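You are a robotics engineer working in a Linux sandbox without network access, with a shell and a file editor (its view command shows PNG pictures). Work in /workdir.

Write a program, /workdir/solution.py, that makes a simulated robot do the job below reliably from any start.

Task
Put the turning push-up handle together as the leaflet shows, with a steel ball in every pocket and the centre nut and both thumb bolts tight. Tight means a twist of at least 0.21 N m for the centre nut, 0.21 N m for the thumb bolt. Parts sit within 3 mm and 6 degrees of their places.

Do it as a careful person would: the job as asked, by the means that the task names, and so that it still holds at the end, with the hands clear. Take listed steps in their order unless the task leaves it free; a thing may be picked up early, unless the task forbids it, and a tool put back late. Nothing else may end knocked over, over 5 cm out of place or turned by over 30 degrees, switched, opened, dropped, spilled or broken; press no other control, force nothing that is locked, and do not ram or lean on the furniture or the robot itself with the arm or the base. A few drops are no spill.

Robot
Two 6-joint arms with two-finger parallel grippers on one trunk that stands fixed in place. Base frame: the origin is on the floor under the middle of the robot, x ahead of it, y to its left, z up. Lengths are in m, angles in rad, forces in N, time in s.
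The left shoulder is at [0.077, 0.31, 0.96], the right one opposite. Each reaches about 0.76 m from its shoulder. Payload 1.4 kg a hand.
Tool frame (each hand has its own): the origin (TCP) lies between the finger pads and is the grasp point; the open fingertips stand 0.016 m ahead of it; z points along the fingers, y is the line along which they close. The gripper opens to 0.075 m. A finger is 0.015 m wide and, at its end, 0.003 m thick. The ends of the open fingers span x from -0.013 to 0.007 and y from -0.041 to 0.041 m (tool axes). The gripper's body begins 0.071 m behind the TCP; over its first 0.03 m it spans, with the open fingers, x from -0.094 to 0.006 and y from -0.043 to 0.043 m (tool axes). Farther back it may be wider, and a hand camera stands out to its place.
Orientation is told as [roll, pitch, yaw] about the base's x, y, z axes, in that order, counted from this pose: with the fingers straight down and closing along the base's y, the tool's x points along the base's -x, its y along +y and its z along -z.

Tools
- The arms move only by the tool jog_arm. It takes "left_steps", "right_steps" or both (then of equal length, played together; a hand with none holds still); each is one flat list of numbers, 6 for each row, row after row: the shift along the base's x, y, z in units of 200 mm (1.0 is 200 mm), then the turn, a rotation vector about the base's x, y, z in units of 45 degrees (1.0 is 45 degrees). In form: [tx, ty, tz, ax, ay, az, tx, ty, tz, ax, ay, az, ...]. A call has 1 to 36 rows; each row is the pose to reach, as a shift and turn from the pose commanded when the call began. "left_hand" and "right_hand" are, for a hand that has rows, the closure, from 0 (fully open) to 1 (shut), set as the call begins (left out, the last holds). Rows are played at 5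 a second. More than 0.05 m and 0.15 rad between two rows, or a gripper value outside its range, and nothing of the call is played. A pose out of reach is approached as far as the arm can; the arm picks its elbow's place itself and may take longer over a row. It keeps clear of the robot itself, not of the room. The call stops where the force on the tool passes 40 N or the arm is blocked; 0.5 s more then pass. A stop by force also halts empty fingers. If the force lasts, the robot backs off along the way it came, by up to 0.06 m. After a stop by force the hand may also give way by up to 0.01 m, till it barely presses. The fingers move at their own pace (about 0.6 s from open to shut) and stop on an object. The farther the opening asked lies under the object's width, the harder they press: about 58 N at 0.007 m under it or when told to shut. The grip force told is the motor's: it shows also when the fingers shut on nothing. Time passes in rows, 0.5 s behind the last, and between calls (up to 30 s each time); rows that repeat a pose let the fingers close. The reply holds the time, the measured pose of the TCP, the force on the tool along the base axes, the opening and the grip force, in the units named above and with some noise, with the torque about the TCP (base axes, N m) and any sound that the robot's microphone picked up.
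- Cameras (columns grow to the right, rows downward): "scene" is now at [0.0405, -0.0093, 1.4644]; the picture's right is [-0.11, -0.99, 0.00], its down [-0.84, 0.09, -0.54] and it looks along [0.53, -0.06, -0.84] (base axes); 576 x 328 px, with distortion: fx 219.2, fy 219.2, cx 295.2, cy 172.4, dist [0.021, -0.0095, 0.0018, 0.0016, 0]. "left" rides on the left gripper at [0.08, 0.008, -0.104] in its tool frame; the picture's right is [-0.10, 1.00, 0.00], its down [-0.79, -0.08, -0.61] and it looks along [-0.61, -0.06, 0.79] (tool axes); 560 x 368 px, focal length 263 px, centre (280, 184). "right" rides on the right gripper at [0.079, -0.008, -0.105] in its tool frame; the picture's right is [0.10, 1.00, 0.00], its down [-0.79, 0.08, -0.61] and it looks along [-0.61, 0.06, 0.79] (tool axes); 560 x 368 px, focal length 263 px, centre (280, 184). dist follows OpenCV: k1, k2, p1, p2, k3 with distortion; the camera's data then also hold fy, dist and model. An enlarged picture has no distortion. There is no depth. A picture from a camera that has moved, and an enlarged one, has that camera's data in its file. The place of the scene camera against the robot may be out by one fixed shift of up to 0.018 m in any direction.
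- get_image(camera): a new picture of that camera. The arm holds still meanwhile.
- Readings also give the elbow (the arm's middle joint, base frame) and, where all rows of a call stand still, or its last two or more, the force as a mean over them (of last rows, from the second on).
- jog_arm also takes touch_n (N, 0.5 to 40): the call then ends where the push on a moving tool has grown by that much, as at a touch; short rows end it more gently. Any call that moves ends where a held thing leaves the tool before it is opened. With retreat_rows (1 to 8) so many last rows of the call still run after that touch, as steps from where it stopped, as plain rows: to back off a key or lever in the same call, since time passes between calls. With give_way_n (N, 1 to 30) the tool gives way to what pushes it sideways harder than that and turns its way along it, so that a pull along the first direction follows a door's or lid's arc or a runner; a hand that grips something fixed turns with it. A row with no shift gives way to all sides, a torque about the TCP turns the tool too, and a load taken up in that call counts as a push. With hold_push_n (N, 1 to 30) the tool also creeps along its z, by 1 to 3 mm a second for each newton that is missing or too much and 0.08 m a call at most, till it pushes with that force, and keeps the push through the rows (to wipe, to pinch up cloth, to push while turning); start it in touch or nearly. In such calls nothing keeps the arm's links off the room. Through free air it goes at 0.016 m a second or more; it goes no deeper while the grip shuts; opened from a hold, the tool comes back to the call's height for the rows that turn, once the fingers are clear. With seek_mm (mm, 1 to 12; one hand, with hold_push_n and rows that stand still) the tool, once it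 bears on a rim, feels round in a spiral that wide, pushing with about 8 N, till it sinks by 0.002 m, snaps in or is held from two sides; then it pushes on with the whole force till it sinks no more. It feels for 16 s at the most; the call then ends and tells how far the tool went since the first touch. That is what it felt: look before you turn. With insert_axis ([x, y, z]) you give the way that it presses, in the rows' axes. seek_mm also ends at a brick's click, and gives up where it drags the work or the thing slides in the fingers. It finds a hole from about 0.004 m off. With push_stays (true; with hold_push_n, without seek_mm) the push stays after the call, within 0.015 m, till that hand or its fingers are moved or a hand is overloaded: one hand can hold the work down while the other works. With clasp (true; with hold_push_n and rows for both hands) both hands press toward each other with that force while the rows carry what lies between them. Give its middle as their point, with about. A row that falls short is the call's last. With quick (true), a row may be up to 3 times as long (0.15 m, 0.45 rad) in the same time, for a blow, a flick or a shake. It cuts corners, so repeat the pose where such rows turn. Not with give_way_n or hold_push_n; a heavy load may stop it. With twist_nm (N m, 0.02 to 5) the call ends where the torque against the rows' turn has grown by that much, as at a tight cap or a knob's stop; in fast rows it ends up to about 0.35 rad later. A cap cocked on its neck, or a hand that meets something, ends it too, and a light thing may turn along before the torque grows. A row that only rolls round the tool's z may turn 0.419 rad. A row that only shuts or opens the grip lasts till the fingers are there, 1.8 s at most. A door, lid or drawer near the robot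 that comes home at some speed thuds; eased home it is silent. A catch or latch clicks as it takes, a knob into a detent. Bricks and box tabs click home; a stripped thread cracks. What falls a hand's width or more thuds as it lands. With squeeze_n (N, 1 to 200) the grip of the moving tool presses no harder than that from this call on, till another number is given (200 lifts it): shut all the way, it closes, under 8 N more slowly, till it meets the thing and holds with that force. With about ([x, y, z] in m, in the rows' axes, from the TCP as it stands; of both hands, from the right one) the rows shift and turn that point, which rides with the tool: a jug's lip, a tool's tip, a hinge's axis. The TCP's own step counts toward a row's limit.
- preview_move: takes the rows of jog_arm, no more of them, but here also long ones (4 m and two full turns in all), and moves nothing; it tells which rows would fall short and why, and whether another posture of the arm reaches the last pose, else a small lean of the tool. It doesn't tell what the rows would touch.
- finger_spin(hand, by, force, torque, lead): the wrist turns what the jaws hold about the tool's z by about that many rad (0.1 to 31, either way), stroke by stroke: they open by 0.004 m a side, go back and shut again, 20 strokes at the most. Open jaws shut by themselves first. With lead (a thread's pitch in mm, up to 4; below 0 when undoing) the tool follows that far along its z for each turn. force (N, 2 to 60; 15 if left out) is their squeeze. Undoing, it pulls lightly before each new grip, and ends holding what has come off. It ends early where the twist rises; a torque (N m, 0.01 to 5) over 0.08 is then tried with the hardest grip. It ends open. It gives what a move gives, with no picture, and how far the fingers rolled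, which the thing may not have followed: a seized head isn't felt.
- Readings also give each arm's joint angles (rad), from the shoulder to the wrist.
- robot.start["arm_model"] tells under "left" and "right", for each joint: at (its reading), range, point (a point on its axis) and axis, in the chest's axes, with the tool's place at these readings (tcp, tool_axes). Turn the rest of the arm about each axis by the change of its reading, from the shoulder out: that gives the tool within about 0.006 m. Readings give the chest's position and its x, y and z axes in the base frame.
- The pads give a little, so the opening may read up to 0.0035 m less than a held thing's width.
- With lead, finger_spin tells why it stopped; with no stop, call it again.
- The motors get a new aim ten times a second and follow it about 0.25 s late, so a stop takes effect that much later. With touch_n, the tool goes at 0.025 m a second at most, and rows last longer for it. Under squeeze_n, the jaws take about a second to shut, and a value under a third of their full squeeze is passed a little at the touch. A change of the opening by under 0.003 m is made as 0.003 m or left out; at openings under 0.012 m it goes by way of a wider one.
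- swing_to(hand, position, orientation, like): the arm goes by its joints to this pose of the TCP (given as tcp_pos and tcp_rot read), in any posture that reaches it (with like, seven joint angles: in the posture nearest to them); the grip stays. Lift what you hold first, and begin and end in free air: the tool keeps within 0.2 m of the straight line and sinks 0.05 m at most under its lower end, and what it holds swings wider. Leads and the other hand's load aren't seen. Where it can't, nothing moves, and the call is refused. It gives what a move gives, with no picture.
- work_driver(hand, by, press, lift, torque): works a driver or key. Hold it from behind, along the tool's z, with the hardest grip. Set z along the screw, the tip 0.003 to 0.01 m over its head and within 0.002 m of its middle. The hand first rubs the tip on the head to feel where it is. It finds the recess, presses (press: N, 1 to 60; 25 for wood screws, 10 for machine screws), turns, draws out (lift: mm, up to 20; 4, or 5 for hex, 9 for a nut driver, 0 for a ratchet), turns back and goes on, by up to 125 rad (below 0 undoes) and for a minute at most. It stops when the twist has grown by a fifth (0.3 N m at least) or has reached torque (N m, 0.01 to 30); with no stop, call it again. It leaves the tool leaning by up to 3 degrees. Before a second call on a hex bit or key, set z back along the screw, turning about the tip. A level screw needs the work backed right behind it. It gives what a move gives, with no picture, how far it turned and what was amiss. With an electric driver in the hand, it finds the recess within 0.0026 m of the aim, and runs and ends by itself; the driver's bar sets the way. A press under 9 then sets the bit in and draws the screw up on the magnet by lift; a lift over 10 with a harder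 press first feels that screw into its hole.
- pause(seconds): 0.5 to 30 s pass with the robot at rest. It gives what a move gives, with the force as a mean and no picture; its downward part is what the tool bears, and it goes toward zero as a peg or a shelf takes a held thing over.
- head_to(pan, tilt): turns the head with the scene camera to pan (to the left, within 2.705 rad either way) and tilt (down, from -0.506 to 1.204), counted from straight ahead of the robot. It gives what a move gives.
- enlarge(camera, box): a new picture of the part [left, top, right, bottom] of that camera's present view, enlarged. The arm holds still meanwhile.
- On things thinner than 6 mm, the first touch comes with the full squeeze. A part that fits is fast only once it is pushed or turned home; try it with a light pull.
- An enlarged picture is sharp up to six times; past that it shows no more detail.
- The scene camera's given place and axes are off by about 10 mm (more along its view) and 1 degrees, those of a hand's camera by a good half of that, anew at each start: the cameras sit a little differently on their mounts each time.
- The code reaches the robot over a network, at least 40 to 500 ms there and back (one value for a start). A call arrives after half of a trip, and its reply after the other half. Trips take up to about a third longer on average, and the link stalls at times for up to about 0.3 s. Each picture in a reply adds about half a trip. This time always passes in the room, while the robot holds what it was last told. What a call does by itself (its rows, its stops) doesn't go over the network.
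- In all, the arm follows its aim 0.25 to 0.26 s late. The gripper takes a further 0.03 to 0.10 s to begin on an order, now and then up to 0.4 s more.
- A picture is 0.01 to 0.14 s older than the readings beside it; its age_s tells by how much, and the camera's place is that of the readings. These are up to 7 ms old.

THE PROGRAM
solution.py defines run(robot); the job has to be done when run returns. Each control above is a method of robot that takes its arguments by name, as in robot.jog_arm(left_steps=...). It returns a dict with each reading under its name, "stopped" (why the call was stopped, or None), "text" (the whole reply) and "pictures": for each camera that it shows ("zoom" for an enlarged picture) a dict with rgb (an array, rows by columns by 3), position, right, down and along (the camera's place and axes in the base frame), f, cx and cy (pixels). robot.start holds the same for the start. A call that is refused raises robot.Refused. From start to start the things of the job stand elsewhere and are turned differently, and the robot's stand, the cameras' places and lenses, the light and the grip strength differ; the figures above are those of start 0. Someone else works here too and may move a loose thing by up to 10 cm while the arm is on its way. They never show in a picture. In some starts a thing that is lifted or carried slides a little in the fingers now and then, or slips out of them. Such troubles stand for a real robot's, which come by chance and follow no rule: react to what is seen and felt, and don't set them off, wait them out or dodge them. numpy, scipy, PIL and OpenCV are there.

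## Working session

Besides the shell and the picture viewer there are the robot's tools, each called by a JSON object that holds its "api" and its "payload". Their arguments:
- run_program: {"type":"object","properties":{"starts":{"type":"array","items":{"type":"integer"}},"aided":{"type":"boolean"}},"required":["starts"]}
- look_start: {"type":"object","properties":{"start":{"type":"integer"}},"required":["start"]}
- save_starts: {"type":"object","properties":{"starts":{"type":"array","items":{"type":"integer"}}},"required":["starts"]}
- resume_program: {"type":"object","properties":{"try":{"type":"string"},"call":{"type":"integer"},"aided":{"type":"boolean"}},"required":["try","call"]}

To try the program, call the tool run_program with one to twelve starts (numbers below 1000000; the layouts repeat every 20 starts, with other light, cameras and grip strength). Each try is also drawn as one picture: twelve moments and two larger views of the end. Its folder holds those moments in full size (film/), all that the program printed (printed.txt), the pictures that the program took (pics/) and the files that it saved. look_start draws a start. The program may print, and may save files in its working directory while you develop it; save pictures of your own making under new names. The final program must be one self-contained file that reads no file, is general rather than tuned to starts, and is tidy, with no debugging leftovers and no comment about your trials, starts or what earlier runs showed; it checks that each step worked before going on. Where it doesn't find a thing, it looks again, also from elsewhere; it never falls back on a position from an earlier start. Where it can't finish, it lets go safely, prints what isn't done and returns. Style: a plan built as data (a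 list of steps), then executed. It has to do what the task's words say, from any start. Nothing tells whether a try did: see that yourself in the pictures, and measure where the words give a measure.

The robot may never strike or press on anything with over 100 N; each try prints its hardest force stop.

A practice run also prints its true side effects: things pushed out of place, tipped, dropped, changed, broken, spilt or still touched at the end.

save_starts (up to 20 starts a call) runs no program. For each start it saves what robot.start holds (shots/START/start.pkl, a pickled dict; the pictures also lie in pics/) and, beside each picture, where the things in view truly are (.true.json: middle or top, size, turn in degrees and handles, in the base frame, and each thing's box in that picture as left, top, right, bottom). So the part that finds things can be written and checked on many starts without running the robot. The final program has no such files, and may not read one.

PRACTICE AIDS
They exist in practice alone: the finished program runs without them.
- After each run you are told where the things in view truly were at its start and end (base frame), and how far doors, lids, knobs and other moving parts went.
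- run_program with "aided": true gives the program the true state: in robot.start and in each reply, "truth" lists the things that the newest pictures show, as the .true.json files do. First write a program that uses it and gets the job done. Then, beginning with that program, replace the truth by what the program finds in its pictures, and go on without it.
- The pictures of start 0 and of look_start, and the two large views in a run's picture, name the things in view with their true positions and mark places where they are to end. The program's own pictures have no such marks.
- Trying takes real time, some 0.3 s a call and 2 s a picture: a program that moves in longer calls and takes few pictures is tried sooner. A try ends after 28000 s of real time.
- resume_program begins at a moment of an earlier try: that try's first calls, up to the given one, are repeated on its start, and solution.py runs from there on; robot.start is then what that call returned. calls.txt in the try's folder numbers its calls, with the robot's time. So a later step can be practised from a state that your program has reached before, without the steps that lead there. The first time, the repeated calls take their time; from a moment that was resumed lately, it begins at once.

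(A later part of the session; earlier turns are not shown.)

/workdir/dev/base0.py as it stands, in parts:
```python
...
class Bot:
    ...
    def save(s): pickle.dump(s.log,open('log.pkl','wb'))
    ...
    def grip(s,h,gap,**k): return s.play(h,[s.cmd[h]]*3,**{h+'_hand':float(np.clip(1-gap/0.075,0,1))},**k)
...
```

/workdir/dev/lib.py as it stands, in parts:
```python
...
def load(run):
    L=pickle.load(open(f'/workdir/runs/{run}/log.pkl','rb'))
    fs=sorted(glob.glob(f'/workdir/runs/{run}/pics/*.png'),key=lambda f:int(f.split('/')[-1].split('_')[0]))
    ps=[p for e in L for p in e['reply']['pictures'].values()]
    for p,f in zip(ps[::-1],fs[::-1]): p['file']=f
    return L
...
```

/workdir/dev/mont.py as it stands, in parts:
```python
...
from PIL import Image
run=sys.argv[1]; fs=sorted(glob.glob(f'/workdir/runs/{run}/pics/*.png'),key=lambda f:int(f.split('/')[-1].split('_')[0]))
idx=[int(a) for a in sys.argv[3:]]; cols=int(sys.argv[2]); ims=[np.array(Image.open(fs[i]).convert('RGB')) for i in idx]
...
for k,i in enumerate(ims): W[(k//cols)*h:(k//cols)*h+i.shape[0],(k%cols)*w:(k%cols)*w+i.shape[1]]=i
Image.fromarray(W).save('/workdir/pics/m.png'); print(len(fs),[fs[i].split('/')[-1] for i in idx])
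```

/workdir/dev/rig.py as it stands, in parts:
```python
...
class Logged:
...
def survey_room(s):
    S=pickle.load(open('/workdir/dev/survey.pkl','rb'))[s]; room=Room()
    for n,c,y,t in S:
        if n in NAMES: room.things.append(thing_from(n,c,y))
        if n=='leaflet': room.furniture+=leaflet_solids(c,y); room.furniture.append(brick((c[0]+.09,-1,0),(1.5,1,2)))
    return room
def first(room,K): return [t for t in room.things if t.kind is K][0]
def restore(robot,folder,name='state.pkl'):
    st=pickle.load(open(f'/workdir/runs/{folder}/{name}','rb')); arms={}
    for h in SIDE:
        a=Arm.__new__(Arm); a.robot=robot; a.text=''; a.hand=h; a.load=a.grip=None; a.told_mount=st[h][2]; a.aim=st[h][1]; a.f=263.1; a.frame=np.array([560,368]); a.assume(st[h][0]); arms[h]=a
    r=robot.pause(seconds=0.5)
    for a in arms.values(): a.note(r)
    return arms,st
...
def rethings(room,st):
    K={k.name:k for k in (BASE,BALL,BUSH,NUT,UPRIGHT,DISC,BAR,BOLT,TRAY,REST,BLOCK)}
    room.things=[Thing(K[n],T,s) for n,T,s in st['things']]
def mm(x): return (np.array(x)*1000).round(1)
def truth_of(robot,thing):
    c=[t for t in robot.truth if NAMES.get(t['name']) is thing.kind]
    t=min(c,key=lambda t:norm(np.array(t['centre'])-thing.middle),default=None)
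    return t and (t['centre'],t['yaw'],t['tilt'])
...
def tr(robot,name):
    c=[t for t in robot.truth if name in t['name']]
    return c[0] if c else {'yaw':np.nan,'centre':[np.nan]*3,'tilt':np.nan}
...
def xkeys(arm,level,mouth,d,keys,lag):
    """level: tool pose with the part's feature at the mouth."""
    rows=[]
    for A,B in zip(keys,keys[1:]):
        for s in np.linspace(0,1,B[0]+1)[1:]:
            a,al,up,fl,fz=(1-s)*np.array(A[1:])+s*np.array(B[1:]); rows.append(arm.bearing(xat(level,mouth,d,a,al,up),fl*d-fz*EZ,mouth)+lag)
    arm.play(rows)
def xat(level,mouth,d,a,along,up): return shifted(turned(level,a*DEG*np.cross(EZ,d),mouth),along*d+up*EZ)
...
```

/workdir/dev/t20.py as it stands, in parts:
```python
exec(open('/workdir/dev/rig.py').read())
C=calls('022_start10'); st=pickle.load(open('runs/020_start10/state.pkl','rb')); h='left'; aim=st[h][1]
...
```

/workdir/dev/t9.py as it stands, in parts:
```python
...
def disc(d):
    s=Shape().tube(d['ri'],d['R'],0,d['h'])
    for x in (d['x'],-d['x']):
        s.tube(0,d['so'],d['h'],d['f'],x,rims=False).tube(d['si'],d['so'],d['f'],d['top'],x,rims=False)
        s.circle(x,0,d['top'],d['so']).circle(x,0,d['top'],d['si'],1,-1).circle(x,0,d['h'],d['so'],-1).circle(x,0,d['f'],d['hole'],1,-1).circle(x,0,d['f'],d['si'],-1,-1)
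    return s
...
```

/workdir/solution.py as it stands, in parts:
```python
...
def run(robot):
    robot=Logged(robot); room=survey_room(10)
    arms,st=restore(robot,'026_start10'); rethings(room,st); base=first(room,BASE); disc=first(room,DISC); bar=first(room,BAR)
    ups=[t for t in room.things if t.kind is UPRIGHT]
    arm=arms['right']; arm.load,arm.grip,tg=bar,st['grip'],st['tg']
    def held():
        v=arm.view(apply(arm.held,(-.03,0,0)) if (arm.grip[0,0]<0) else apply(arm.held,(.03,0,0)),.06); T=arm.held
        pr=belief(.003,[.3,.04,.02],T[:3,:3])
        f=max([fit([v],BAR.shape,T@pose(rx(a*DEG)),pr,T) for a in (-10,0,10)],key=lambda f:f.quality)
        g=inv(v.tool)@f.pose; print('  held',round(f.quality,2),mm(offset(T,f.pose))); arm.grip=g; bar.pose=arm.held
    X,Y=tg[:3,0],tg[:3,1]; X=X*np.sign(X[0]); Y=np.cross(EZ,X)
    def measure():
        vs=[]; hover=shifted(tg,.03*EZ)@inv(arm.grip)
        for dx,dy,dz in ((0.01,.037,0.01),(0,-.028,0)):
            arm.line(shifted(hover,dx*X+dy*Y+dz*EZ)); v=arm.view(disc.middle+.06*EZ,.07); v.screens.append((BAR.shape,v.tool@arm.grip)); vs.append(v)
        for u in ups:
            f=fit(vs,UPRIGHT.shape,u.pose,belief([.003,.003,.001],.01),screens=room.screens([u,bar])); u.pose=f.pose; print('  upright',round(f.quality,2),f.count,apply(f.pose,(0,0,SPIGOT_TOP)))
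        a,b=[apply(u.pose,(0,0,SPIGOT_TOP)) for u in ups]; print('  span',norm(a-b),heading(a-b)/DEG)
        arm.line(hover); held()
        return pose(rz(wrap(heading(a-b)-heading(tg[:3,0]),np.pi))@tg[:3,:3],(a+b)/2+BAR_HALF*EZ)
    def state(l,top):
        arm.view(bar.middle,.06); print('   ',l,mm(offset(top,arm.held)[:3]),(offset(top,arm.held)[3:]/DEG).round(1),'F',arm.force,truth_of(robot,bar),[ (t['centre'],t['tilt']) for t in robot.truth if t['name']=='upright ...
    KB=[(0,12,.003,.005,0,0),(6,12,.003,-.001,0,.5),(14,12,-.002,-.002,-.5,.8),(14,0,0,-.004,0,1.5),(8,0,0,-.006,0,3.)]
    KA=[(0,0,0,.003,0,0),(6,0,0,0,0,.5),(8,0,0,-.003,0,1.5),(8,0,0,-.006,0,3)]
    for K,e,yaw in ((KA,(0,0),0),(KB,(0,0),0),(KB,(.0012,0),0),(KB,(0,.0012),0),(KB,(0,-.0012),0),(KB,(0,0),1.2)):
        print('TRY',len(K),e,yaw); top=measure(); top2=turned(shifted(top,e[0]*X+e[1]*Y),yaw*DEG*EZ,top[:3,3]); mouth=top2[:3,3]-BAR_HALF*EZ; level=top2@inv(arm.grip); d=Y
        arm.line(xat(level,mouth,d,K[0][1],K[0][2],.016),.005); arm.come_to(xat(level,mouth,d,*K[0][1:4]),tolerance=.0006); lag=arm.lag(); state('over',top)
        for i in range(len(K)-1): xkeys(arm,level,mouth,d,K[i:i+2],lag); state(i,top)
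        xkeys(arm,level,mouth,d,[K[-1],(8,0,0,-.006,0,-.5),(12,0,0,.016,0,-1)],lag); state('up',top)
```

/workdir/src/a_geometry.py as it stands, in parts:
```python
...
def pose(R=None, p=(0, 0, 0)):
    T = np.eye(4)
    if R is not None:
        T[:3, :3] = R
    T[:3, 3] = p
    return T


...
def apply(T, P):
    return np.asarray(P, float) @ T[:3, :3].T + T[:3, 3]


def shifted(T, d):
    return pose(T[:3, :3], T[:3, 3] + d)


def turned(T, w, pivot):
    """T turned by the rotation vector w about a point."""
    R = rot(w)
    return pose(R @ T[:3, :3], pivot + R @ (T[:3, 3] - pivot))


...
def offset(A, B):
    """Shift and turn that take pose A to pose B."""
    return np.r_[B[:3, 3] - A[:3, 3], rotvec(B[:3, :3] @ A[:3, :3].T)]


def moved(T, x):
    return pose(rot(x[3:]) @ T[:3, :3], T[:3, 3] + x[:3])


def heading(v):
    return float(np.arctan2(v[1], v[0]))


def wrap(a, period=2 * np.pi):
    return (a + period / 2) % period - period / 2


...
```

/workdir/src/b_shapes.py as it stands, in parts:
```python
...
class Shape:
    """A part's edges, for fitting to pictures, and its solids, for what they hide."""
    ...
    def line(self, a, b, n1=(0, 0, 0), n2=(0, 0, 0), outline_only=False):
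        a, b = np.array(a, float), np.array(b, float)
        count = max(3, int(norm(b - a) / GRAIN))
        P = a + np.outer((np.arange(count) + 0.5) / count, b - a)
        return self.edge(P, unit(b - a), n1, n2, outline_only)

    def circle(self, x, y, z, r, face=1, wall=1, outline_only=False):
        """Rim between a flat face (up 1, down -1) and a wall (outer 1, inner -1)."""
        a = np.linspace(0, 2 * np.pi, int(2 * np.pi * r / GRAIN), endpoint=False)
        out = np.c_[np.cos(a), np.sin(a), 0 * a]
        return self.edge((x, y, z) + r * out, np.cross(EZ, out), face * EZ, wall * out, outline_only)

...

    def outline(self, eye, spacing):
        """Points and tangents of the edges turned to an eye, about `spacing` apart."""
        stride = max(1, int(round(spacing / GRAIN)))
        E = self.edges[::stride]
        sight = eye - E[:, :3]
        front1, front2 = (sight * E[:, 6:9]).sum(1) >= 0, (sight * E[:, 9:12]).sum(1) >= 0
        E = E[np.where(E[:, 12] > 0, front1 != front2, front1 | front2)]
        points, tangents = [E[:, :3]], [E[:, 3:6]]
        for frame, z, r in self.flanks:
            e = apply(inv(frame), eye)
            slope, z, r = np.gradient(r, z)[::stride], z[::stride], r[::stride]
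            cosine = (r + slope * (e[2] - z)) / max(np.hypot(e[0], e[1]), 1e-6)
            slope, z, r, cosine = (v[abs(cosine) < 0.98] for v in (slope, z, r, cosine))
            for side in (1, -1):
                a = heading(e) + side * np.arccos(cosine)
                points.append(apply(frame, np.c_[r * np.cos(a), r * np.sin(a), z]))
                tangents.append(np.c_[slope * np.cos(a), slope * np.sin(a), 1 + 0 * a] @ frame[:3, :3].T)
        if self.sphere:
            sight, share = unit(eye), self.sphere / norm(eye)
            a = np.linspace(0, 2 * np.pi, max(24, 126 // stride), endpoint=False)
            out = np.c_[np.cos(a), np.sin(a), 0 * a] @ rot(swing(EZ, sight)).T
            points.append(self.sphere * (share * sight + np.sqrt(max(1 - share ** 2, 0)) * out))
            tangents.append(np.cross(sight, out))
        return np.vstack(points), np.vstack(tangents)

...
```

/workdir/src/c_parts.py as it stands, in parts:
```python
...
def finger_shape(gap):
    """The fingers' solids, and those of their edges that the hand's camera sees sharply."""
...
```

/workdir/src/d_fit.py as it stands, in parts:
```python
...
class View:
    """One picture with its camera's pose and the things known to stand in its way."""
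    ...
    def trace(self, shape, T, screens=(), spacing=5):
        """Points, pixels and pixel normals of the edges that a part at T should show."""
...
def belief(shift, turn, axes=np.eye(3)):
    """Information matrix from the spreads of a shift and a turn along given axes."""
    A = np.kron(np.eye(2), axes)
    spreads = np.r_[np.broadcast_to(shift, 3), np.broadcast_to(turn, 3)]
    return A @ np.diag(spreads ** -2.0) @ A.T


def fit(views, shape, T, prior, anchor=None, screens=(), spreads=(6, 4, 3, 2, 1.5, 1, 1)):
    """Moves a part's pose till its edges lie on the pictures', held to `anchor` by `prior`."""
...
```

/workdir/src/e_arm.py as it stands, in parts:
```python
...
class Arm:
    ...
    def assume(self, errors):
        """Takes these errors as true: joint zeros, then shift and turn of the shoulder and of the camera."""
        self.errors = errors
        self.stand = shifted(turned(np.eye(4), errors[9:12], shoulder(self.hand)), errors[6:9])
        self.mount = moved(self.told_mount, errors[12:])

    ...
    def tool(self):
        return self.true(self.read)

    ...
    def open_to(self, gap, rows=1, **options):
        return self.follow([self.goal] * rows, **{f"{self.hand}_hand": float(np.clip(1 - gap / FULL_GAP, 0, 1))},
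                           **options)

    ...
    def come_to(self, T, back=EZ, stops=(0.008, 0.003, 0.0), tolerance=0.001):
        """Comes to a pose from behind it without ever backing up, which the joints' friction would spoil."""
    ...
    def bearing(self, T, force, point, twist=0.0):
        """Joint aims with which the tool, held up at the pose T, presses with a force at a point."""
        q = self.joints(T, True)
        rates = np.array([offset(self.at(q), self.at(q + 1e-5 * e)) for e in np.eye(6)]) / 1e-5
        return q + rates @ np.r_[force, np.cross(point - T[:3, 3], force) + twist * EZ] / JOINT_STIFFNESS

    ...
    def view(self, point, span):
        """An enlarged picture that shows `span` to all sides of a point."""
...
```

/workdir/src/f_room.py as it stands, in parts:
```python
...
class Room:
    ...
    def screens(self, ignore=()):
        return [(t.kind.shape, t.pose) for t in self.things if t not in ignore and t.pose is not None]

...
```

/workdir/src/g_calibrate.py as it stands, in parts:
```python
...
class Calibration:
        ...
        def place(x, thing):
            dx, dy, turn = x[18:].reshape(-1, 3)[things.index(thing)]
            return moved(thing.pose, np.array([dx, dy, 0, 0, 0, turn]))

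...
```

```bash
cd /workdir; cat > dev/off.py <<'E'
exec(open('/workdir/dev/rig.py').read())
from PIL import Image
def grid(ims,cols,out='/workdir/pics/m.png'):
    h=max(i.shape[0] for i in ims); w=max(i.shape[1] for i in ims); W=np.zeros((h*((len(ims)+cols-1)//cols),w*cols,3),np.uint8)
    for k,i in enumerate(ims): W[(k//cols)*h:(k//cols)*h+i.shape[0],(k%cols)*w:(k%cols)*w+i.shape[1]]=i
    Image.fromarray(W).save(out)
def draw(v,items,k=1,screens=(),text='',gamma=1):
    im=cv2.resize(v.rgb,None,fx=k,fy=k,interpolation=cv2.INTER_CUBIC)
    if gamma!=1: im=(255*(im/255.)**gamma).astype(np.uint8)
    for i,(sh,T) in enumerate(items):
        P,uv,n=v.trace(sh,T,screens,5)
        for u in uv: cv2.circle(im,tuple(np.round((u+.5)*k-.5).astype(int).tolist()),1 if k>1 else 0,[(0,255,0),(0,255,255),(255,255,0)][i%3],-1)
    if text: cv2.putText(im,text,(4,14),0,0.45,(255,255,0),1)
    return im
def opic(run,name):
    f=f'/workdir/runs/{run}/pics/{name}'; p=json.load(open(f+'.json')); p['rgb']=np.array(Image.open(f+'.png').convert('RGB')); return p
def oarm(st,h):
    a=Arm.__new__(Arm); a.hand=h; a.load=a.grip=None; a.told_mount=st[h][2]; a.aim=st[h][1]; a.f=263.1; a.frame=np.array([560,368]); a.assume(st[h][0]); return a
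def oview(run,name,a,gap):
    v=View(opic(run,name)); a.read=v.read=v.told@inv(a.told_mount); v.tool=a.tool; v.camera=v.tool@a.mount; v.screens=[(finger_shape(gap)[1],v.tool)]; return v
def ostate(run,name='state.pkl'): return pickle.load(open(f'/workdir/runs/{run}/{name}','rb'))
def names(run): return [os.path.basename(f)[:-4] for f in sorted(glob.glob(f'/workdir/runs/{run}/pics/*.png'),key=lambda f:int(f.split('/')[-1].split('_')[0]))]
E
cat > dev/t21.py <<'E'
exec(open('/workdir/dev/off.py').read())
st=ostate('026_start10'); a=oarm(st,'right'); N=names('027_start10'); print(N[:14])
ims=[]
for n in (N[2],N[10]):
    v=oview('027_start10',n,a,.032); T=v.tool@st['grip']; pr=belief(.003,[.3,.04,.02],T[:3,:3])
    fs=[fit([v],BAR.shape,T@pose(rx(r*DEG)@ry(p*DEG),(x,0,0)),pr,T) for r in (-10,0,10) for p in (-3,0,3) for x in (-.003,0,.003)]
    fs.sort(key=lambda f:-f.quality)
    for f in fs[::3]: print(round(f.quality,2),mm(offset(np.eye(4),inv(T)@f.pose)))
    ims.append(draw(v,[(BAR.shape,fs[0].pose)],2,gamma=.5)[:,300:900])
v=oview('027_start10',N[1],a,.032); v.screens.append((BAR.shape,v.tool@st['grip']))
u=[T for n,T,s in st['things'] if n=='upright'][1]; f=fit([v],UPRIGHT.shape,u,belief([.003,.003,.001],.01)); print(f.quality,f.pose[:3,3])
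ims.append(draw(v,[(UPRIGHT.shape,f.pose)],4)[:736,1000:1600])
grid(ims,3)
E
python3 dev/t21.py
```

```text
['576_zoom', '578_zoom', '580_zoom', '585_zoom', '587_zoom', '589_zoom', '591_zoom', '593_zoom', '595_zoom', '597_zoom', '599_zoom', '604_zoom', '606_zoom', '608_zoom']
0.88 [-0.  -0.1  0.  -5.7 -0.2 -1.2]
0.88 [-0.  -0.1  0.  -5.8 -0.2 -1.2]
0.88 [-0.  -0.1  0.  -5.8 -0.2 -1.2]
0.88 [-0.  -0.1  0.  -5.6 -0.2 -1.2]
0.88 [-0.  -0.1  0.  -5.7 -0.2 -1.2]
0.87 [-0.  -0.1  0.  -5.9 -0.2 -1.2]
0.85 [-0.  -0.1  0.  -6.6  0.1 -1.2]
0.66 [-2.3  0.  -0.2 30.  -2.3 -2.8]
0.61 [  2.1   0.1   0.4 144.9  33.    7.4]
0.89 [-0.1  0.   0.1 -8.6 61.3 -1.3]
0.88 [-0.1  0.   0.1 -4.5 60.8 -1.5]
0.86 [-0.1  0.1  0.1 -2.  60.3 -1.5]
0.85 [-0.1  0.1  0.1 -1.9 60.3 -1.4]
0.63 [ -4.1   0.2   0.1 -19.9  47.3  -6.3]
0.55 [-1.9 -0.2 -1.4 -7.8 27.7  5. ]
0.55 [-1.9 -0.2 -1.4 -9.4 28.   5. ]
0.55 [-1.9 -0.2 -1.4 -8.5 27.9  4.9]
0.55 [-1.6 -0.2 -1.2 -8.5 32.4  4.1]
0.6799649596214294 [ 0.4374 -0.0501  0.7846]
```

View /workdir/pics/m.png

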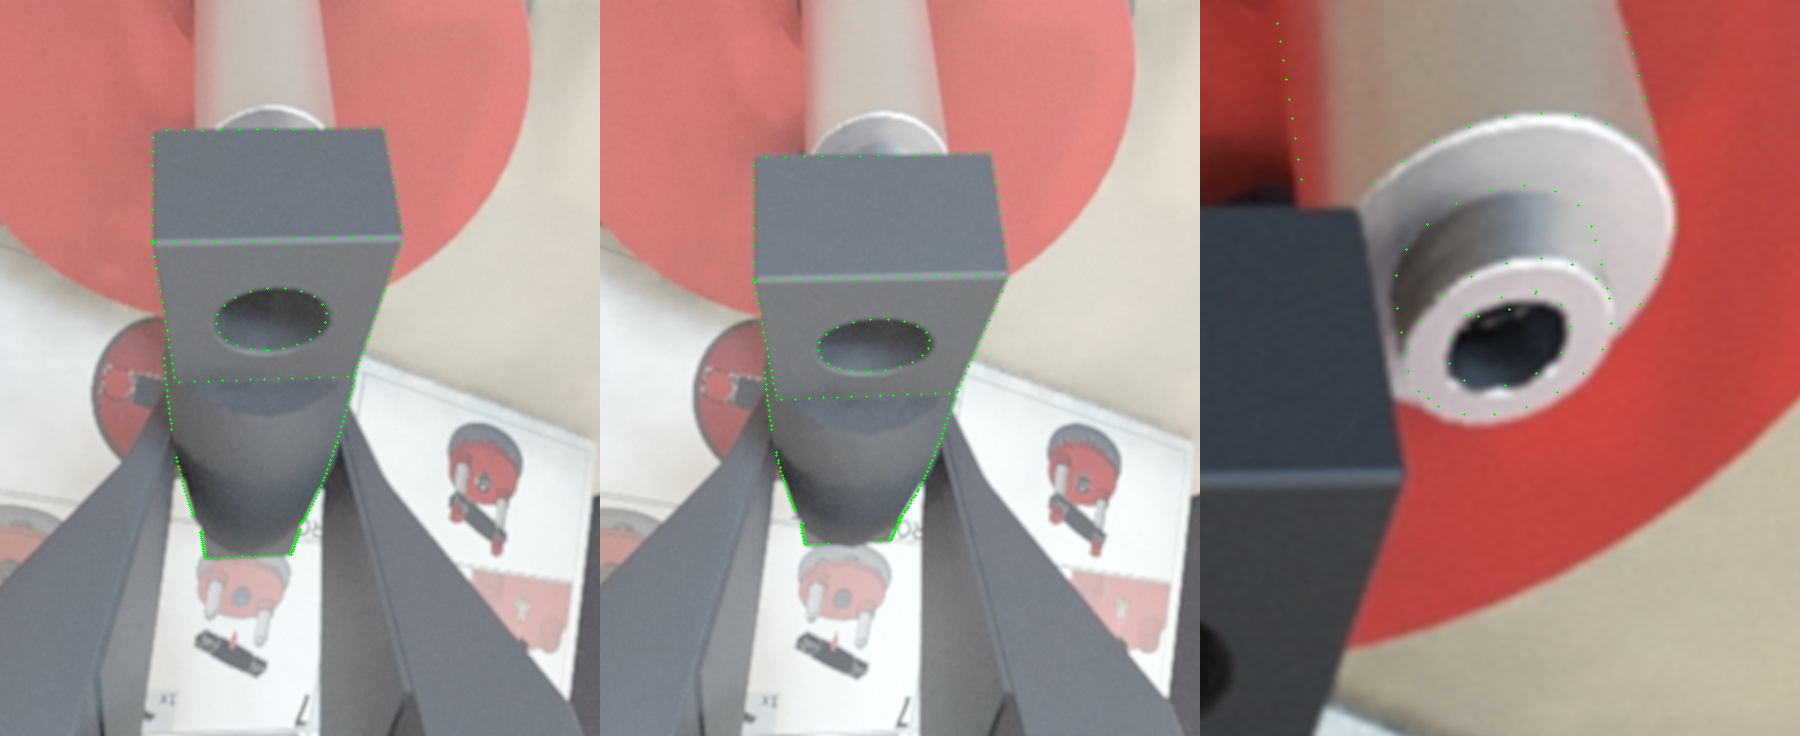

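```bash
cd /workdir; python3 - <<'E'
s=open('src/d_fit.py').read()
s+='''

def best_fit(views, shape, T, prior, screens=(), tries=16, enough=0.86):
    """Fits from T and from poses drawn round it, since an edge model can settle on the wrong edges."""
    chance, spread = np.random.default_rng(0), np.linalg.cholesky(np.linalg.inv(prior))
    best = fit(views, shape, T, prior, screens=screens)
    for attempt in range(tries):
        if best.quality > enough:
            break
        start = moved(best.pose if attempt % 2 else T, spread @ chance.normal(0, 0.8, 6))
        best = max(best, fit(views, shape, start, prior, T, screens), key=lambda found: found.quality)
    return best
'''
open('src/d_fit.py','w').write(s)
s=open('solution.py').read()
s=s.replace("""pr=belief(.003,[.3,.04,.02],T[:3,:3])
        f=max([fit([v],BAR.shape,T@pose(rx(a*DEG)),pr,T) for a in (-10,0,10)],key=lambda f:f.quality)""","""pr=belief(.002,[.15,.07,.02],T[:3,:3])
        f=best_fit([v],BAR.shape,T,pr,tries=30)""")
s=s.replace("""        for u in ups:
            f=fit(vs,UPRIGHT.shape,u.pose,belief([.003,.003,.001],.01),screens=room.screens([u,bar]))""","""        f=fit(vs,DISC.shape,disc.pose,belief(.003,[.003,.003,.005]),screens=room.screens([disc,bar])); disc.pose=pose(disc.pose[:3,:3],f.pose[:3,3]); print('  disc',round(f.quality,2),f.pose[:3,3])
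        for u,sd in zip(ups,(1,-1)):
            u.pose=disc.pose@pose(p=(sd*SOCKET_X,0,SOCKET_FLOOR))
            f=fit(vs,UPRIGHT.shape,u.pose,belief([.0001,.001,.0001],.002,disc.pose[:3,:3]),screens=room.screens([u,bar]))""")
s=s.replace("for K,e,yaw in ((KA,(0,0),0),(KB","arm.open_to(0,3,squeeze_n=200)\n    for K,e,yaw in ((KB")
s=s.replace("(KB,(0,0),1.2)):","(KB,(0,0),1.2),(KB,(-.0012,0),0),(KB,(0,0),-1.2)):")
s=s.replace("""print('   ',l,mm(offset(top,arm.held)[:3]),(offset(top,arm.held)[3:]/DEG).round(1),'F',arm.force,truth_of(robot,bar),[ (t['centre'],t['tilt']) for t in robot.truth if t['name']=='upright'],tr(robot,'disc')['yaw'])""","""print('   ',l,mm(np.array([X,Y,EZ])@offset(top,arm.held)[:3]),'Fz',arm.force[2],truth_of(robot,bar),[ t['tilt'] for t in robot.truth if t['name']=='upright'],tr(robot,'disc')['yaw'])""")
open('solution.py','w').write(s)
E
```

```text
(no output)
```

{"api": "resume_program", "payload": {"try": "026_start10", "call": 507, "aided": true}}

```text
start 10: the program ran to its end; ended at 1096 s after 145 calls; force stops 0; side effects: push grip is still touched; picture: runs/028_start10/film.png
truly, at the start (base frame, m): handle base middle [0.48, -0.025, 0.767], turned -90.0 degrees; steel ball middle [0.29, 0.172, 0.748], turned 173.0 degrees; steel ball middle [0.336, 0.04, 0.748], turned 17.0 degrees; steel ball middle [0.391, 0.312, 0.748], turned 170.0 degrees; steel ball middle [0.477, 0.204, 0.748], turned -116.0 degrees; steel ball middle [0.346, 0.172, 0.756], turned -14.0 degrees; steel ball middle [0.305, -0.012, 0.748], turned 50.0 degrees; bronze bush middle [0.494, 0.101, 0.753], turned -49.0 degrees; turning disc middle [0.377, -0.262, 0.753], turned 4.0 degrees; grip bar middle [0.653, -0.262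, 0.756], turned 82.0 degrees; upright middle [0.344, 0.285, 0.77], turned -175.0 degrees; upright middle [0.48, 0.252, 0.77], turned 96.0 degrees; centre nut middle [0.332, -0.107, 0.748], turned 3.0 degrees; thumb bolt middle [0.607, -0.155, 0.749], turned 20.0 degrees; thumb bolt middle [0.552, -0.341, 0.749], turned -86.0 degrees; leaflet middle [0.654, 0.115, 0.882], turned -90.0 degrees
truly, at the end (base frame, m): handle base middle [0.484, -0.022, 0.767], turned -92.0 degrees; turning disc middle [0.484, -0.021, 0.781], turned 32.0 degrees; grip bar middle [0.487, -0.019, 0.87], turned 31.0 degrees; upright middle [0.531, 0.008, 0.815], turned 151.0 degrees; upright middle [0.438, -0.05, 0.815], turned 131.0 degrees; centre nut middle [0.484, -0.022, 0.786], turned 36.0 degrees; thumb bolt middle [0.607, -0.155, 0.749], turned 20.0 degrees; thumb bolt middle [0.552, -0.341, 0.749], turned -86.0 degrees; leaflet middle [0.654, 0.115, 0.882], turned -90.0 degrees; pencil middle [0.37, 0.7, 0.964], turned -100.0 degrees
4], 32.0, 12) [0, 0] 32.0
    0 [0.4 4.1 0.6] Fz 0.9 ([0.484, -0.016, 0.853], 32.0, 12) [1, 1] 32.0
    1 [ 0.6 -0.7  0.7] Fz 0.7 ([0.486, -0.018, 0.853], 32.0, 12) [2, 1] 32.0
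    2 [ 1.8 -0.5 -0. ] Fz 0.2 ([0.487, -0.018, 0.853], 32.0, 1) [0, 3] 32.0
    3 [ 2.1 -0.2 -0.6] Fz 2.6 ([0.487, -0.018, 0.853], 32.0, 1) [0, 3] 32.0
    up [ 2.  -0.5 16.8] Fz -1.8 ([0.487, -0.019, 0.869], 32.0, 1) [0, 0] 32.0
TRY 5 (0, 0) 1.2
  disc 0.69 [ 0.4866 -0.0191  0.7663]
  upright 0.8 76 [0.5337 0.0094 0.8443]
  upright 0.57 147 [ 0.4397 -0.0481  0.8442]
  span 0.11014067460842066 31.47326183446345
  held 0.87 [-0.   0.   0.   2.6 -2.6 -1.1]
    over [-0.5  4.7  3.3] Fz -0.7 ([0.483, -0.016, 0.856], 33.0, 12) [0, 0] 32.0
    0 [ 0.6  6.  -0.1] Fz 0.7 ([0.483, -0.014, 0.853], 33.0, 12) [1, 2] 32.0
    1 [ 0.6  1.4 -0.1] Fz 0.5 ([0.485, -0.016, 0.853], 33.0, 12) [3, 2] 32.0
    2 [-0.3  1.   0.3] Fz 1.1 ([0.485, -0.018, 0.854], 33.0, 0) [0, 1] 32.0
    3 [-0.2  0.9 -0.1] Fz 4.9 ([0.485, -0.018, 0.854], 33.0, 0) [0, 1] 32.0
    up [ 1.4  0.9 12. ] Fz -1.7 ([0.486, -0.018, 0.864], 33.0, 0) [0, 0] 32.0
TRY 5 (-0.0012, 0) 0
  disc 0.72 [ 0.4862 -0.0192  0.7669]
  upright 0.81 76 [0.5333 0.0093 0.8448]
  upright 0.54 153 [ 0.4394 -0.0482  0.8448]
  span 0.1100929336000534 31.47540470595207
  held 0.85 [ -0.2   0.   -0.4 -12.   15.3   1.3]
    over [-2.7  4.3  3.4] Fz -0.7 ([0.481, -0.017, 0.857], 32.0, 12) [0, 0] 32.0
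    0 [-2.1  5.1 -0.1] Fz 0.7 ([0.481, -0.017, 0.854], 31.0, 12) [0, 0] 32.0
    1 [-2.7 -0.6 -0.9] Fz 0.9 ([0.483, -0.02, 0.853], 32.0, 12) [0, 3] 32.0
    2 [-1.7  1.4 -0.3] Fz 3.7 ([0.483, -0.018, 0.854], 32.0, 0) [0, 1] 32.0
    3 [-1.7  1.4 -0.9] Fz 5.5 ([0.483, -0.018, 0.854], 32.0, 0) [0, 0] 32.0
    up [ 1.1  1.1 15.2] Fz -1.1 ([0.485, -0.018, 0.868], 32.0, 0) [0, 0] 32.0
TRY 5 (0, 0) -1.2
  disc 0.71 [ 0.4867 -0.0193  0.7666]
  upright 0.85 77 [0.5335 0.0096 0.8446]
  upright 0.6 143 [ 0.4401 -0.0487  0.8445]
  span 0.11014839936351849 31.992712007844137
  held 0.86 [ 0.1 -0.1  0.4 -0.2  6.5 -2.8]
    over [-0.7  4.5  1. ] Fz -1.4 ([0.483, -0.017, 0.854], 31.0, 12) [0, 0] 32.0
    0 [-1.9  4.7 -0.8] Fz -0.4 ([0.482, -0.017, 0.852], 31.0, 12) [0, 0] 32.0
    1 [-2.1 -0.4 -0.8] Fz -0.5 ([0.483, -0.02, 0.852], 31.0, 12) [0, 0] 32.0
    2 [-2.  -0.2  0.3] Fz 1.2 ([0.484, -0.021, 0.854], 31.0, 1) [0, 0] 32.0
    3 [-2.4 -0.4 -0.5] Fz 3.1 ([0.484, -0.021, 0.853], 31.0, 1) [0, 0] 32.0
    up [ 1.5  0.4 17.4] Fz -2.4 ([0.487, -0.019, 0.87], 31.0, 0) [0, 0] 32.0
```

```bash
cd /workdir; cut -c1-150 runs/028_start10/printed.txt | grep -v -e upright -e disc
```

```text
TRY 5 (0, 0) 0
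  span 0.11002507387200845 31.271436673752817
  held 0.9 [ 0.1 -0.1 -0.  -4.  -3.1 -1.2]
    over [-1.   4.7  0.6] Fz -0.3 ([0.482, -0.017, 0.853], 31.0, 12) [0, 0] 32.0
    0 [-1.9  5.  -0.7] Fz 0.5 ([0.481, -0.017, 0.852], 32.0, 12) [0, 0] 32.0
    1 [-2.2 -0.8 -0.8] Fz 0.0 ([0.483, -0.02, 0.852], 32.0, 12) [0, 1] 32.0
    2 [-2.6 -0.  -4.7] Fz -0.3 ([0.483, -0.021, 0.849], 32.0, 1) [1, 0] 32.0
    3 [-2.1 -0.1 -5.7] Fz 1.4 ([0.484, -0.02, 0.848], 32.0, 1) [1, 0] 32.0
    up [ 1.4 -0.1 16.2] Fz -1.4 ([0.486, -0.019, 0.869], 32.0, 1) [0, 0] 32.0
TRY 5 (0.0012, 0) 0
  span 0.11008015278695917 31.506289395312216
  held 0.91 [-0.   0.  -0.  -1.5 -2.7 -0.4]
    over [1.1 4.3 3.9] Fz -0.2 ([0.485, -0.016, 0.856], 32.0, 12) [0, 0] 32.0
    0 [0.7 4.3 1.1] Fz 1.9 ([0.484, -0.016, 0.854], 32.0, 12) [0, 0] 32.0
    1 [0.7 1.8 1.3] Fz 2.0 ([0.484, -0.016, 0.854], 32.0, 12) [0, 0] 32.0
    2 [2.3 1.2 0.7] Fz 3.4 ([0.487, -0.017, 0.854], 32.0, 0) [0, 0] 32.0
    3 [2.  1.1 0.1] Fz 5.8 ([0.487, -0.017, 0.854], 32.0, 0) [0, 0] 32.0
    up [ 3.   0.3 12.4] Fz -3.2 ([0.488, -0.018, 0.864], 32.0, 0) [0, 0] 32.0
TRY 5 (0, 0.0012) 0
  span 0.11011607298660527 31.28252064166006
  held 0.87 [ 0.  -0.   0.  -2.1  5.8 -1.5]
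    over [-0.8  5.6  3.7] Fz -0.4 ([0.482, -0.016, 0.857], 31.0, 12) [0, 0] 32.0
    0 [-0.6  6.6  0. ] Fz -0.3 ([0.482, -0.015, 0.853], 32.0, 12) [0, 0] 32.0
    1 [0.5 2.2 0.2] Fz 0.9 ([0.483, -0.016, 0.853], 32.0, 12) [2, 1] 32.0
    2 [-1.   1.9  0.3] Fz 0.7 ([0.483, -0.017, 0.854], 32.0, 1) [0, 0] 32.0
    3 [-0.9  2.7 -0.4] Fz 5.6 ([0.483, -0.017, 0.854], 32.0, 0) [0, 0] 32.0
    up [ 2.3  2.1 14.8] Fz -2.2 ([0.486, -0.016, 0.867], 32.0, 0) [0, 0] 32.0
TRY 5 (0, -0.0012) 0
  span 0.11011366244568078 31.468718493132926
  held 0.86 [ 0.   0.  -0.  -5.2  0.9 -0.8]
    over [0.  2.9 1.8] Fz -0.1 ([0.484, -0.018, 0.854], 32.0, 12) [0, 0] 32.0
    0 [0.4 4.1 0.6] Fz 0.9 ([0.484, -0.016, 0.853], 32.0, 12) [1, 1] 32.0
    1 [ 0.6 -0.7  0.7] Fz 0.7 ([0.486, -0.018, 0.853], 32.0, 12) [2, 1] 32.0
    2 [ 1.8 -0.5 -0. ] Fz 0.2 ([0.487, -0.018, 0.853], 32.0, 1) [0, 3] 32.0
    3 [ 2.1 -0.2 -0.6] Fz 2.6 ([0.487, -0.018, 0.853], 32.0, 1) [0, 3] 32.0
    up [ 2.  -0.5 16.8] Fz -1.8 ([0.487, -0.019, 0.869], 32.0, 1) [0, 0] 32.0
TRY 5 (0, 0) 1.2
  span 0.11014067460842066 31.47326183446345
  held 0.87 [-0.   0.   0.   2.6 -2.6 -1.1]
    over [-0.5  4.7  3.3] Fz -0.7 ([0.483, -0.016, 0.856], 33.0, 12) [0, 0] 32.0
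    0 [ 0.6  6.  -0.1] Fz 0.7 ([0.483, -0.014, 0.853], 33.0, 12) [1, 2] 32.0
    1 [ 0.6  1.4 -0.1] Fz 0.5 ([0.485, -0.016, 0.853], 33.0, 12) [3, 2] 32.0
    2 [-0.3  1.   0.3] Fz 1.1 ([0.485, -0.018, 0.854], 33.0, 0) [0, 1] 32.0
    3 [-0.2  0.9 -0.1] Fz 4.9 ([0.485, -0.018, 0.854], 33.0, 0) [0, 1] 32.0
    up [ 1.4  0.9 12. ] Fz -1.7 ([0.486, -0.018, 0.864], 33.0, 0) [0, 0] 32.0
TRY 5 (-0.0012, 0) 0
  span 0.1100929336000534 31.47540470595207
  held 0.85 [ -0.2   0.   -0.4 -12.   15.3   1.3]
    over [-2.7  4.3  3.4] Fz -0.7 ([0.481, -0.017, 0.857], 32.0, 12) [0, 0] 32.0
    0 [-2.1  5.1 -0.1] Fz 0.7 ([0.481, -0.017, 0.854], 31.0, 12) [0, 0] 32.0
    1 [-2.7 -0.6 -0.9] Fz 0.9 ([0.483, -0.02, 0.853], 32.0, 12) [0, 3] 32.0
    2 [-1.7  1.4 -0.3] Fz 3.7 ([0.483, -0.018, 0.854], 32.0, 0) [0, 1] 32.0
    3 [-1.7  1.4 -0.9] Fz 5.5 ([0.483, -0.018, 0.854], 32.0, 0) [0, 0] 32.0
    up [ 1.1  1.1 15.2] Fz -1.1 ([0.485, -0.018, 0.868], 32.0, 0) [0, 0] 32.0
TRY 5 (0, 0) -1.2
  span 0.11014839936351849 31.992712007844137
  held 0.86 [ 0.1 -0.1  0.4 -0.2  6.5 -2.8]
    over [-0.7  4.5  1. ] Fz -1.4 ([0.483, -0.017, 0.854], 31.0, 12) [0, 0] 32.0
    0 [-1.9  4.7 -0.8] Fz -0.4 ([0.482, -0.017, 0.852], 31.0, 12) [0, 0] 32.0
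    1 [-2.1 -0.4 -0.8] Fz -0.5 ([0.483, -0.02, 0.852], 31.0, 12) [0, 0] 32.0
    2 [-2.  -0.2  0.3] Fz 1.2 ([0.484, -0.021, 0.854], 31.0, 1) [0, 0] 32.0
    3 [-2.4 -0.4 -0.5] Fz 3.1 ([0.484, -0.021, 0.853], 31.0, 1) [0, 0] 32.0
    up [ 1.5  0.4 17.4] Fz -2.4 ([0.487, -0.019, 0.87], 31.0, 0) [0, 0] 32.0
```

```bash
cd /workdir; python3 - <<'E'
s=open('src/b_shapes.py').read()
s=s.replace('''    def outline(self, eye, spacing):''','''    def join(self, other, place):
        """Adds another upright shape, shifted to a place."""
        T = pose(p=place)
        self.edges = np.vstack([self.edges, other.edges + np.r_[place, np.zeros(10)]])
        self.flanks += [(T @ frame, z, r) for frame, z, r in other.flanks]
        self.tubes += [tuple(np.add(tube, (*place[:2], 0, 0, place[2], place[2]))) for tube in other.tubes]
        return self

    def outline(self, eye, spacing):''')
open('src/b_shapes.py','w').write(s)
s=open('dev/rig.py').read()
s=s.replace("""            a,al,up,fl,fz=(1-s)*np.array(A[1:])+s*np.array(B[1:]); rows.append(arm.bearing(xat(level,mouth,d,a,al,up),fl*d-fz*EZ,mouth)+lag)""",
"""            a,al,up,fl,fz,*w=(1-s)*np.array(A[1:])+s*np.array(B[1:]); w=(w[0] if w else 0)*np.sin(len(rows)*np.pi/4)
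            rows.append(arm.bearing(shifted(xat(level,mouth,d,a,al,up),w*np.cross(EZ,d)),fl*d-fz*EZ,mouth)+lag)""")
open('dev/rig.py','w').write(s)
E
cat > solution.py <<'E'
exec(open('/workdir/dev/rig.py').read())
def run(robot):
    robot=Logged(robot); room=survey_room(10)
    arms,st=restore(robot,'026_start10'); rethings(room,st); base=first(room,BASE); disc=first(room,DISC); bar=first(room,BAR)
    ups=[t for t in room.things if t.kind is UPRIGHT]
    arm=arms['right']; arm.load,arm.grip,tg=bar,st['grip'],st['tg']
    pair=Shape().join(UPRIGHT.shape,(SOCKET_X,0,0)).join(UPRIGHT.shape,(-SOCKET_X,0,0)); P=[shifted(disc.pose,SOCKET_FLOOR*EZ)]
    def held():
        v=arm.view(apply(arm.held,(-.03,0,0)) if (arm.grip[0,0]<0) else apply(arm.held,(.03,0,0)),.06); T=arm.held
        f=best_fit([v],BAR.shape,T,belief(.002,[.15,.07,.02],T[:3,:3]),tries=30)
        g=inv(v.tool)@f.pose; print('  held',round(f.quality,2),mm(offset(T,f.pose))); arm.grip=g; bar.pose=arm.held
    X,Y=tg[:3,0],tg[:3,1]; X=X*np.sign(X[0]); Y=np.cross(EZ,X)
    def measure():
        vs=[]; hover=shifted(tg,.03*EZ)@inv(arm.grip)
        for dx,dy,dz in ((0.01,.037,0.01),(0,-.028,0)):
            arm.line(shifted(hover,dx*X+dy*Y+dz*EZ)); v=arm.view(disc.middle+.06*EZ,.07); v.screens.append((BAR.shape,v.tool@arm.grip)); vs.append(v)
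        f=best_fit(vs,pair,P[0],belief([.003,.003,.002],[.003,.003,.02]),room.screens(ups+[bar]),enough=.75); print('  pair',round(f.quality,2),f.count,f.pose[:3,3],heading(f.pose[:3,0])/DEG)
        arm.line(hover); held()
        return pose(rz(wrap(heading(f.pose[:3,0])-heading(tg[:3,0]),np.pi))@tg[:3,:3],f.pose[:3,3]+(SPIGOT_TOP+BAR_HALF)*EZ)
    def state(l,top):
        arm.view(bar.middle,.06); print('   ',l,mm(np.array([X,Y,EZ])@offset(top,arm.held)[:3]),'Fz',arm.force[2],truth_of(robot,bar),[ t['tilt'] for t in robot.truth if t['name']=='upright'],tr(robot,'disc')['yaw'])
    KB=[(0,20,.002,.005,0,0,0),(6,20,.002,-.001,0,.5,0),(24,20,-.003,-.002,-.5,1.,.0025),(24,0,-.001,-.005,-.2,1.5,.002),(8,0,0,-.006,0,3.,0)]
    arm.open_to(0,3,squeeze_n=200)
    for K,e,yaw in ((KB,(0,0),0),(KB,(.0015,0),0),(KB,(0,.0015),0),(KB,(0,-.0015),0),(KB,(0,0),1.2),(KB,(-.0015,0),0),(KB,(0,0),-1.2)):
        print('TRY',len(K),e,yaw); top=measure(); top2=turned(shifted(top,e[0]*X+e[1]*Y),yaw*DEG*EZ,top[:3,3]); mouth=top2[:3,3]-BAR_HALF*EZ; level=top2@inv(arm.grip); d=Y
        arm.line(xat(level,mouth,d,K[0][1],K[0][2],.016),.005); arm.come_to(xat(level,mouth,d,*K[0][1:4]),tolerance=.0006); lag=arm.lag(); state('over',top)
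        for i in range(len(K)-1): xkeys(arm,level,mouth,d,K[i:i+2],lag); state(i,top)
        xkeys(arm,level,mouth,d,[K[-1],(8,0,0,-.006,0,-.5,0),(12,0,0,.016,0,-1,0)],lag)
E
```

```text
(no output)
```

{"api": "resume_program", "payload": {"try": "026_start10", "call": 507, "aided": true}}

```text
start 10: the program ran to its end; ended at 1134 s after 143 calls; force stops 0; side effects: push grip is still touched; picture: runs/029_start10/film.png
truly, at the start (base frame, m): handle base middle [0.48, -0.025, 0.767], turned -90.0 degrees; steel ball middle [0.29, 0.172, 0.748], turned 173.0 degrees; steel ball middle [0.336, 0.04, 0.748], turned 17.0 degrees; steel ball middle [0.391, 0.312, 0.748], turned 170.0 degrees; steel ball middle [0.477, 0.204, 0.748], turned -116.0 degrees; steel ball middle [0.346, 0.172, 0.756], turned -14.0 degrees; steel ball middle [0.305, -0.012, 0.748], turned 50.0 degrees; bronze bush middle [0.494, 0.101, 0.753], turned -49.0 degrees; turning disc middle [0.377, -0.262, 0.753], turned 4.0 degrees; grip bar middle [0.653, -0.262, 0.756], turned 82.0 degrees; upright middle [0.344, 0.285, 0.77], turned -175.0 degrees; upright middle [0.48, 0.252, 0.77], turned 96.0 degrees; centre nut middle [0.332, -0.107, 0.748], turned 3.0 degrees; thumb bolt middle [0.607, -0.155, 0.749], turned 20.0 degrees; thumb bolt middle [0.552, -0.341, 0.749], turned -86.0 degrees; leaflet middle [0.654, 0.115, 0.882], turned -90.0 degrees
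truly, at the end (base frame, m): handle base middle [0.484, -0.022, 0.767], turned -92.0 degrees; turning disc middle [0.484, -0.021, 0.781], turned 32.0 degrees; grip bar middle [0.486, -0.02, 0.868], turned 31.0 degrees; upright middle [0.531, 0.007, 0.815], turned 149.0 degrees; upright middle [0.438, -0.05, 0.815], turned 133.0 degrees; centre nut middle [0.484, -0.022, 0.786], turned 36.0 degrees; thumb bolt middle [0.607, -0.155, 0.749], turned 20.0 degrees; thumb bolt middle [0.552, -0.341, 0.749], turned -86.0 degrees; leaflet middle [0.654, 0.115, 0.882], turned -90.0 degrees; pencil middle [0.37, 0.7, 0.964], turned -100.0 degrees
120470904592985
  held 0.85 [ 0.1  0.   0.1 17.8 -0.4 -3.4]
    over [-1.   5.8  0.5] Fz -1.3 ([0.481, -0.015, 0.854], 32.0, 21) [0, 0] 32.0
    0 [-2.4  6.3 -0.8] Fz 0.8 ([0.479, -0.016, 0.853], 33.0, 20) [0, 0] 32.0
    1 [-1.8  1.  -2. ] Fz -0.2 ([0.482, -0.019, 0.851], 32.0, 21) [0, 0] 32.0
    2 [-2.4 -0.8 -5.1] Fz -0.7 ([0.483, -0.021, 0.849], 32.0, 2) [0, 0] 32.0
    3 [-3.   1.  -6.1] Fz 0.5 ([0.483, -0.021, 0.848], 32.0, 1) [0, 0] 32.0
TRY 5 (0, -0.0015) 0
  pair 0.68 215 [ 0.4856 -0.0199  0.7836] 32.258073536643586
  held 0.85 [-0.   0.   0.1 -0.8 -2.3 -0.2]
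    over [-1.   2.3  1.9] Fz -0.5 ([0.482, -0.019, 0.855], 32.0, 21) [0, 0] 32.0
    0 [-1.8  3.9 -1.4] Fz 0.3 ([0.481, -0.018, 0.851], 33.0, 20) [0, 0] 32.0
    1 [-0.2  0.6 -1.7] Fz -0.3 ([0.483, -0.018, 0.852], 33.0, 20) [0, 0] 32.0
    2 [ 0.7 -2.3  0.2] Fz 1.2 ([0.486, -0.021, 0.854], 33.0, 1) [1, 2] 32.0
    3 [ 0.3 -0.9 -0.1] Fz 3.7 ([0.486, -0.02, 0.854], 33.0, 1) [0, 2] 32.0
TRY 5 (0, 0) 1.2
  pair 0.73 212 [ 0.4857 -0.0205  0.7842] 32.2528148644297
  held 0.85 [ -0.1  -0.1  -0.2 -17.1  13.5   0.5]
    over [-0.3  4.7  2.9] Fz -0.3 ([0.482, -0.017, 0.857], 34.0, 20) [0, 0] 32.0
    0 [-1.7  5.7 -2.9] Fz 1.0 ([0.48, -0.017, 0.851], 34.0, 20) [0, 0] 32.0
    1 [ 0.2  2.9 -3. ] Fz -1.2 ([0.482, -0.016, 0.851], 34.0, 20) [0, 0] 32.0
    2 [ 3.6 -2.7  0. ] Fz 2.5 ([0.489, -0.02, 0.854], 34.0, 2) [0, 6] 32.0
    3 [ 2.8 -0.8 -1.2] Fz 5.7 ([0.489, -0.021, 0.854], 34.0, 1) [0, 5] 32.0
TRY 5 (-0.0015, 0) 0
  pair 0.68 214 [ 0.4861 -0.0194  0.7833] 32.20928064706313
  held 0.86 [ -0.   -0.    0.1 -24.1  18.3   1. ]
    over [-2.   3.9  3.8] Fz -0.7 ([0.481, -0.018, 0.857], 32.0, 20) [0, 0] 32.0
    0 [-0.7  4.4 -0.3] Fz 0.0 ([0.482, -0.016, 0.853], 33.0, 20) [0, 0] 32.0
    1 [ 1.6  0.2 -0.5] Fz 0.6 ([0.486, -0.017, 0.853], 33.0, 20) [3, 3] 32.0
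    2 [ 3.7 -1.9 -0. ] Fz 1.3 ([0.489, -0.018, 0.853], 33.0, 2) [4, 5] 32.0
    3 [ 2.9  1.8 -1.3] Fz 3.6 ([0.488, -0.017, 0.853], 33.0, 2) [3, 4] 32.0
TRY 5 (0, 0) -1.2
  pair 0.77 217 [ 0.4861 -0.0201  0.7841] 32.1468323722751
  held 0.84 [ 0.  -0.   0.   9.5 -0.4 -1.9]
    over [-0.4  4.3  2.9] Fz -0.3 ([0.482, -0.016, 0.856], 32.0, 20) [0, 0] 32.0
    0 [-1.9  4.3 -0.9] Fz 0.5 ([0.481, -0.017, 0.853], 31.0, 20) [0, 0] 32.0
    1 [-0.9 -0.  -2. ] Fz 1.1 ([0.483, -0.019, 0.852], 31.0, 20) [1, 1] 32.0
    2 [-1.4 -1.7 -5.5] Fz 0.3 ([0.485, -0.022, 0.848], 31.0, 1) [0, 0] 32.0
    3 [-1.4 -1.  -6.7] Fz 0.6 ([0.485, -0.021, 0.848], 31.0, 0) [0, 0] 32.0
```

```bash
cd /workdir; cut -c1-150 runs/029_start10/printed.txt | head -32
```

```text
TRY 5 (0, 0) 0
  pair 0.68 226 [ 0.4855 -0.02    0.7835] 30.94535309045369
  held 0.91 [ 0.1 -0.1 -0.  -4.2 -3.5 -1.2]
    over [-1.2  4.6  1.9] Fz -2.6 ([0.481, -0.017, 0.854], 31.0, 20) [0, 0] 32.0
    0 [-1.   6.3 -1.6] Fz 0.5 ([0.481, -0.016, 0.851], 31.0, 20) [0, 0] 32.0
    1 [-1.   0.7 -1.7] Fz 0.9 ([0.482, -0.018, 0.851], 31.0, 20) [0, 2] 32.0
    2 [ 0.2 -0.6 -0.7] Fz 3.0 ([0.485, -0.02, 0.853], 31.0, 1) [1, 2] 32.0
    3 [-0.6  0.8 -2. ] Fz 2.8 ([0.484, -0.02, 0.852], 31.0, 2) [0, 1] 32.0
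TRY 5 (0.0015, 0) 0
  pair 0.71 220 [ 0.4861 -0.0202  0.7836] 31.559278591160453
  held 0.85 [ -0.2  -0.   -0.3 -35.5  38.3   0.1]
    over [0.6 3.7 3.9] Fz -0.9 ([0.484, -0.017, 0.857], 32.0, 20) [0, 0] 32.0
    0 [ 0.8  5.4 -0.8] Fz -0.3 ([0.483, -0.015, 0.853], 32.0, 20) [1, 1] 32.0
    1 [ 1.5  1.5 -1. ] Fz 0.3 ([0.484, -0.016, 0.853], 32.0, 20) [2, 2] 32.0
    2 [ 5.2 -1.1 -0.2] Fz 1.3 ([0.49, -0.018, 0.854], 32.0, 2) [7, 6] 32.0
    3 [ 4.6  0.6 -1.3] Fz 3.2 ([0.489, -0.017, 0.853], 32.0, 2) [5, 6] 32.0
TRY 5 (0, 0.0015) 0
  pair 0.67 223 [ 0.486  -0.0201  0.7838] 32.120470904592985
  held 0.85 [ 0.1  0.   0.1 17.8 -0.4 -3.4]
    over [-1.   5.8  0.5] Fz -1.3 ([0.481, -0.015, 0.854], 32.0, 21) [0, 0] 32.0
    0 [-2.4  6.3 -0.8] Fz 0.8 ([0.479, -0.016, 0.853], 33.0, 20) [0, 0] 32.0
    1 [-1.8  1.  -2. ] Fz -0.2 ([0.482, -0.019, 0.851], 32.0, 21) [0, 0] 32.0
    2 [-2.4 -0.8 -5.1] Fz -0.7 ([0.483, -0.021, 0.849], 32.0, 2) [0, 0] 32.0
    3 [-3.   1.  -6.1] Fz 0.5 ([0.483, -0.021, 0.848], 32.0, 1) [0, 0] 32.0
TRY 5 (0, -0.0015) 0
  pair 0.68 215 [ 0.4856 -0.0199  0.7836] 32.258073536643586
  held 0.85 [-0.   0.   0.1 -0.8 -2.3 -0.2]
    over [-1.   2.3  1.9] Fz -0.5 ([0.482, -0.019, 0.855], 32.0, 21) [0, 0] 32.0
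    0 [-1.8  3.9 -1.4] Fz 0.3 ([0.481, -0.018, 0.851], 33.0, 20) [0, 0] 32.0
    1 [-0.2  0.6 -1.7] Fz -0.3 ([0.483, -0.018, 0.852], 33.0, 20) [0, 0] 32.0
    2 [ 0.7 -2.3  0.2] Fz 1.2 ([0.486, -0.021, 0.854], 33.0, 1) [1, 2] 32.0
    3 [ 0.3 -0.9 -0.1] Fz 3.7 ([0.486, -0.02, 0.854], 33.0, 1) [0, 2] 32.0
```

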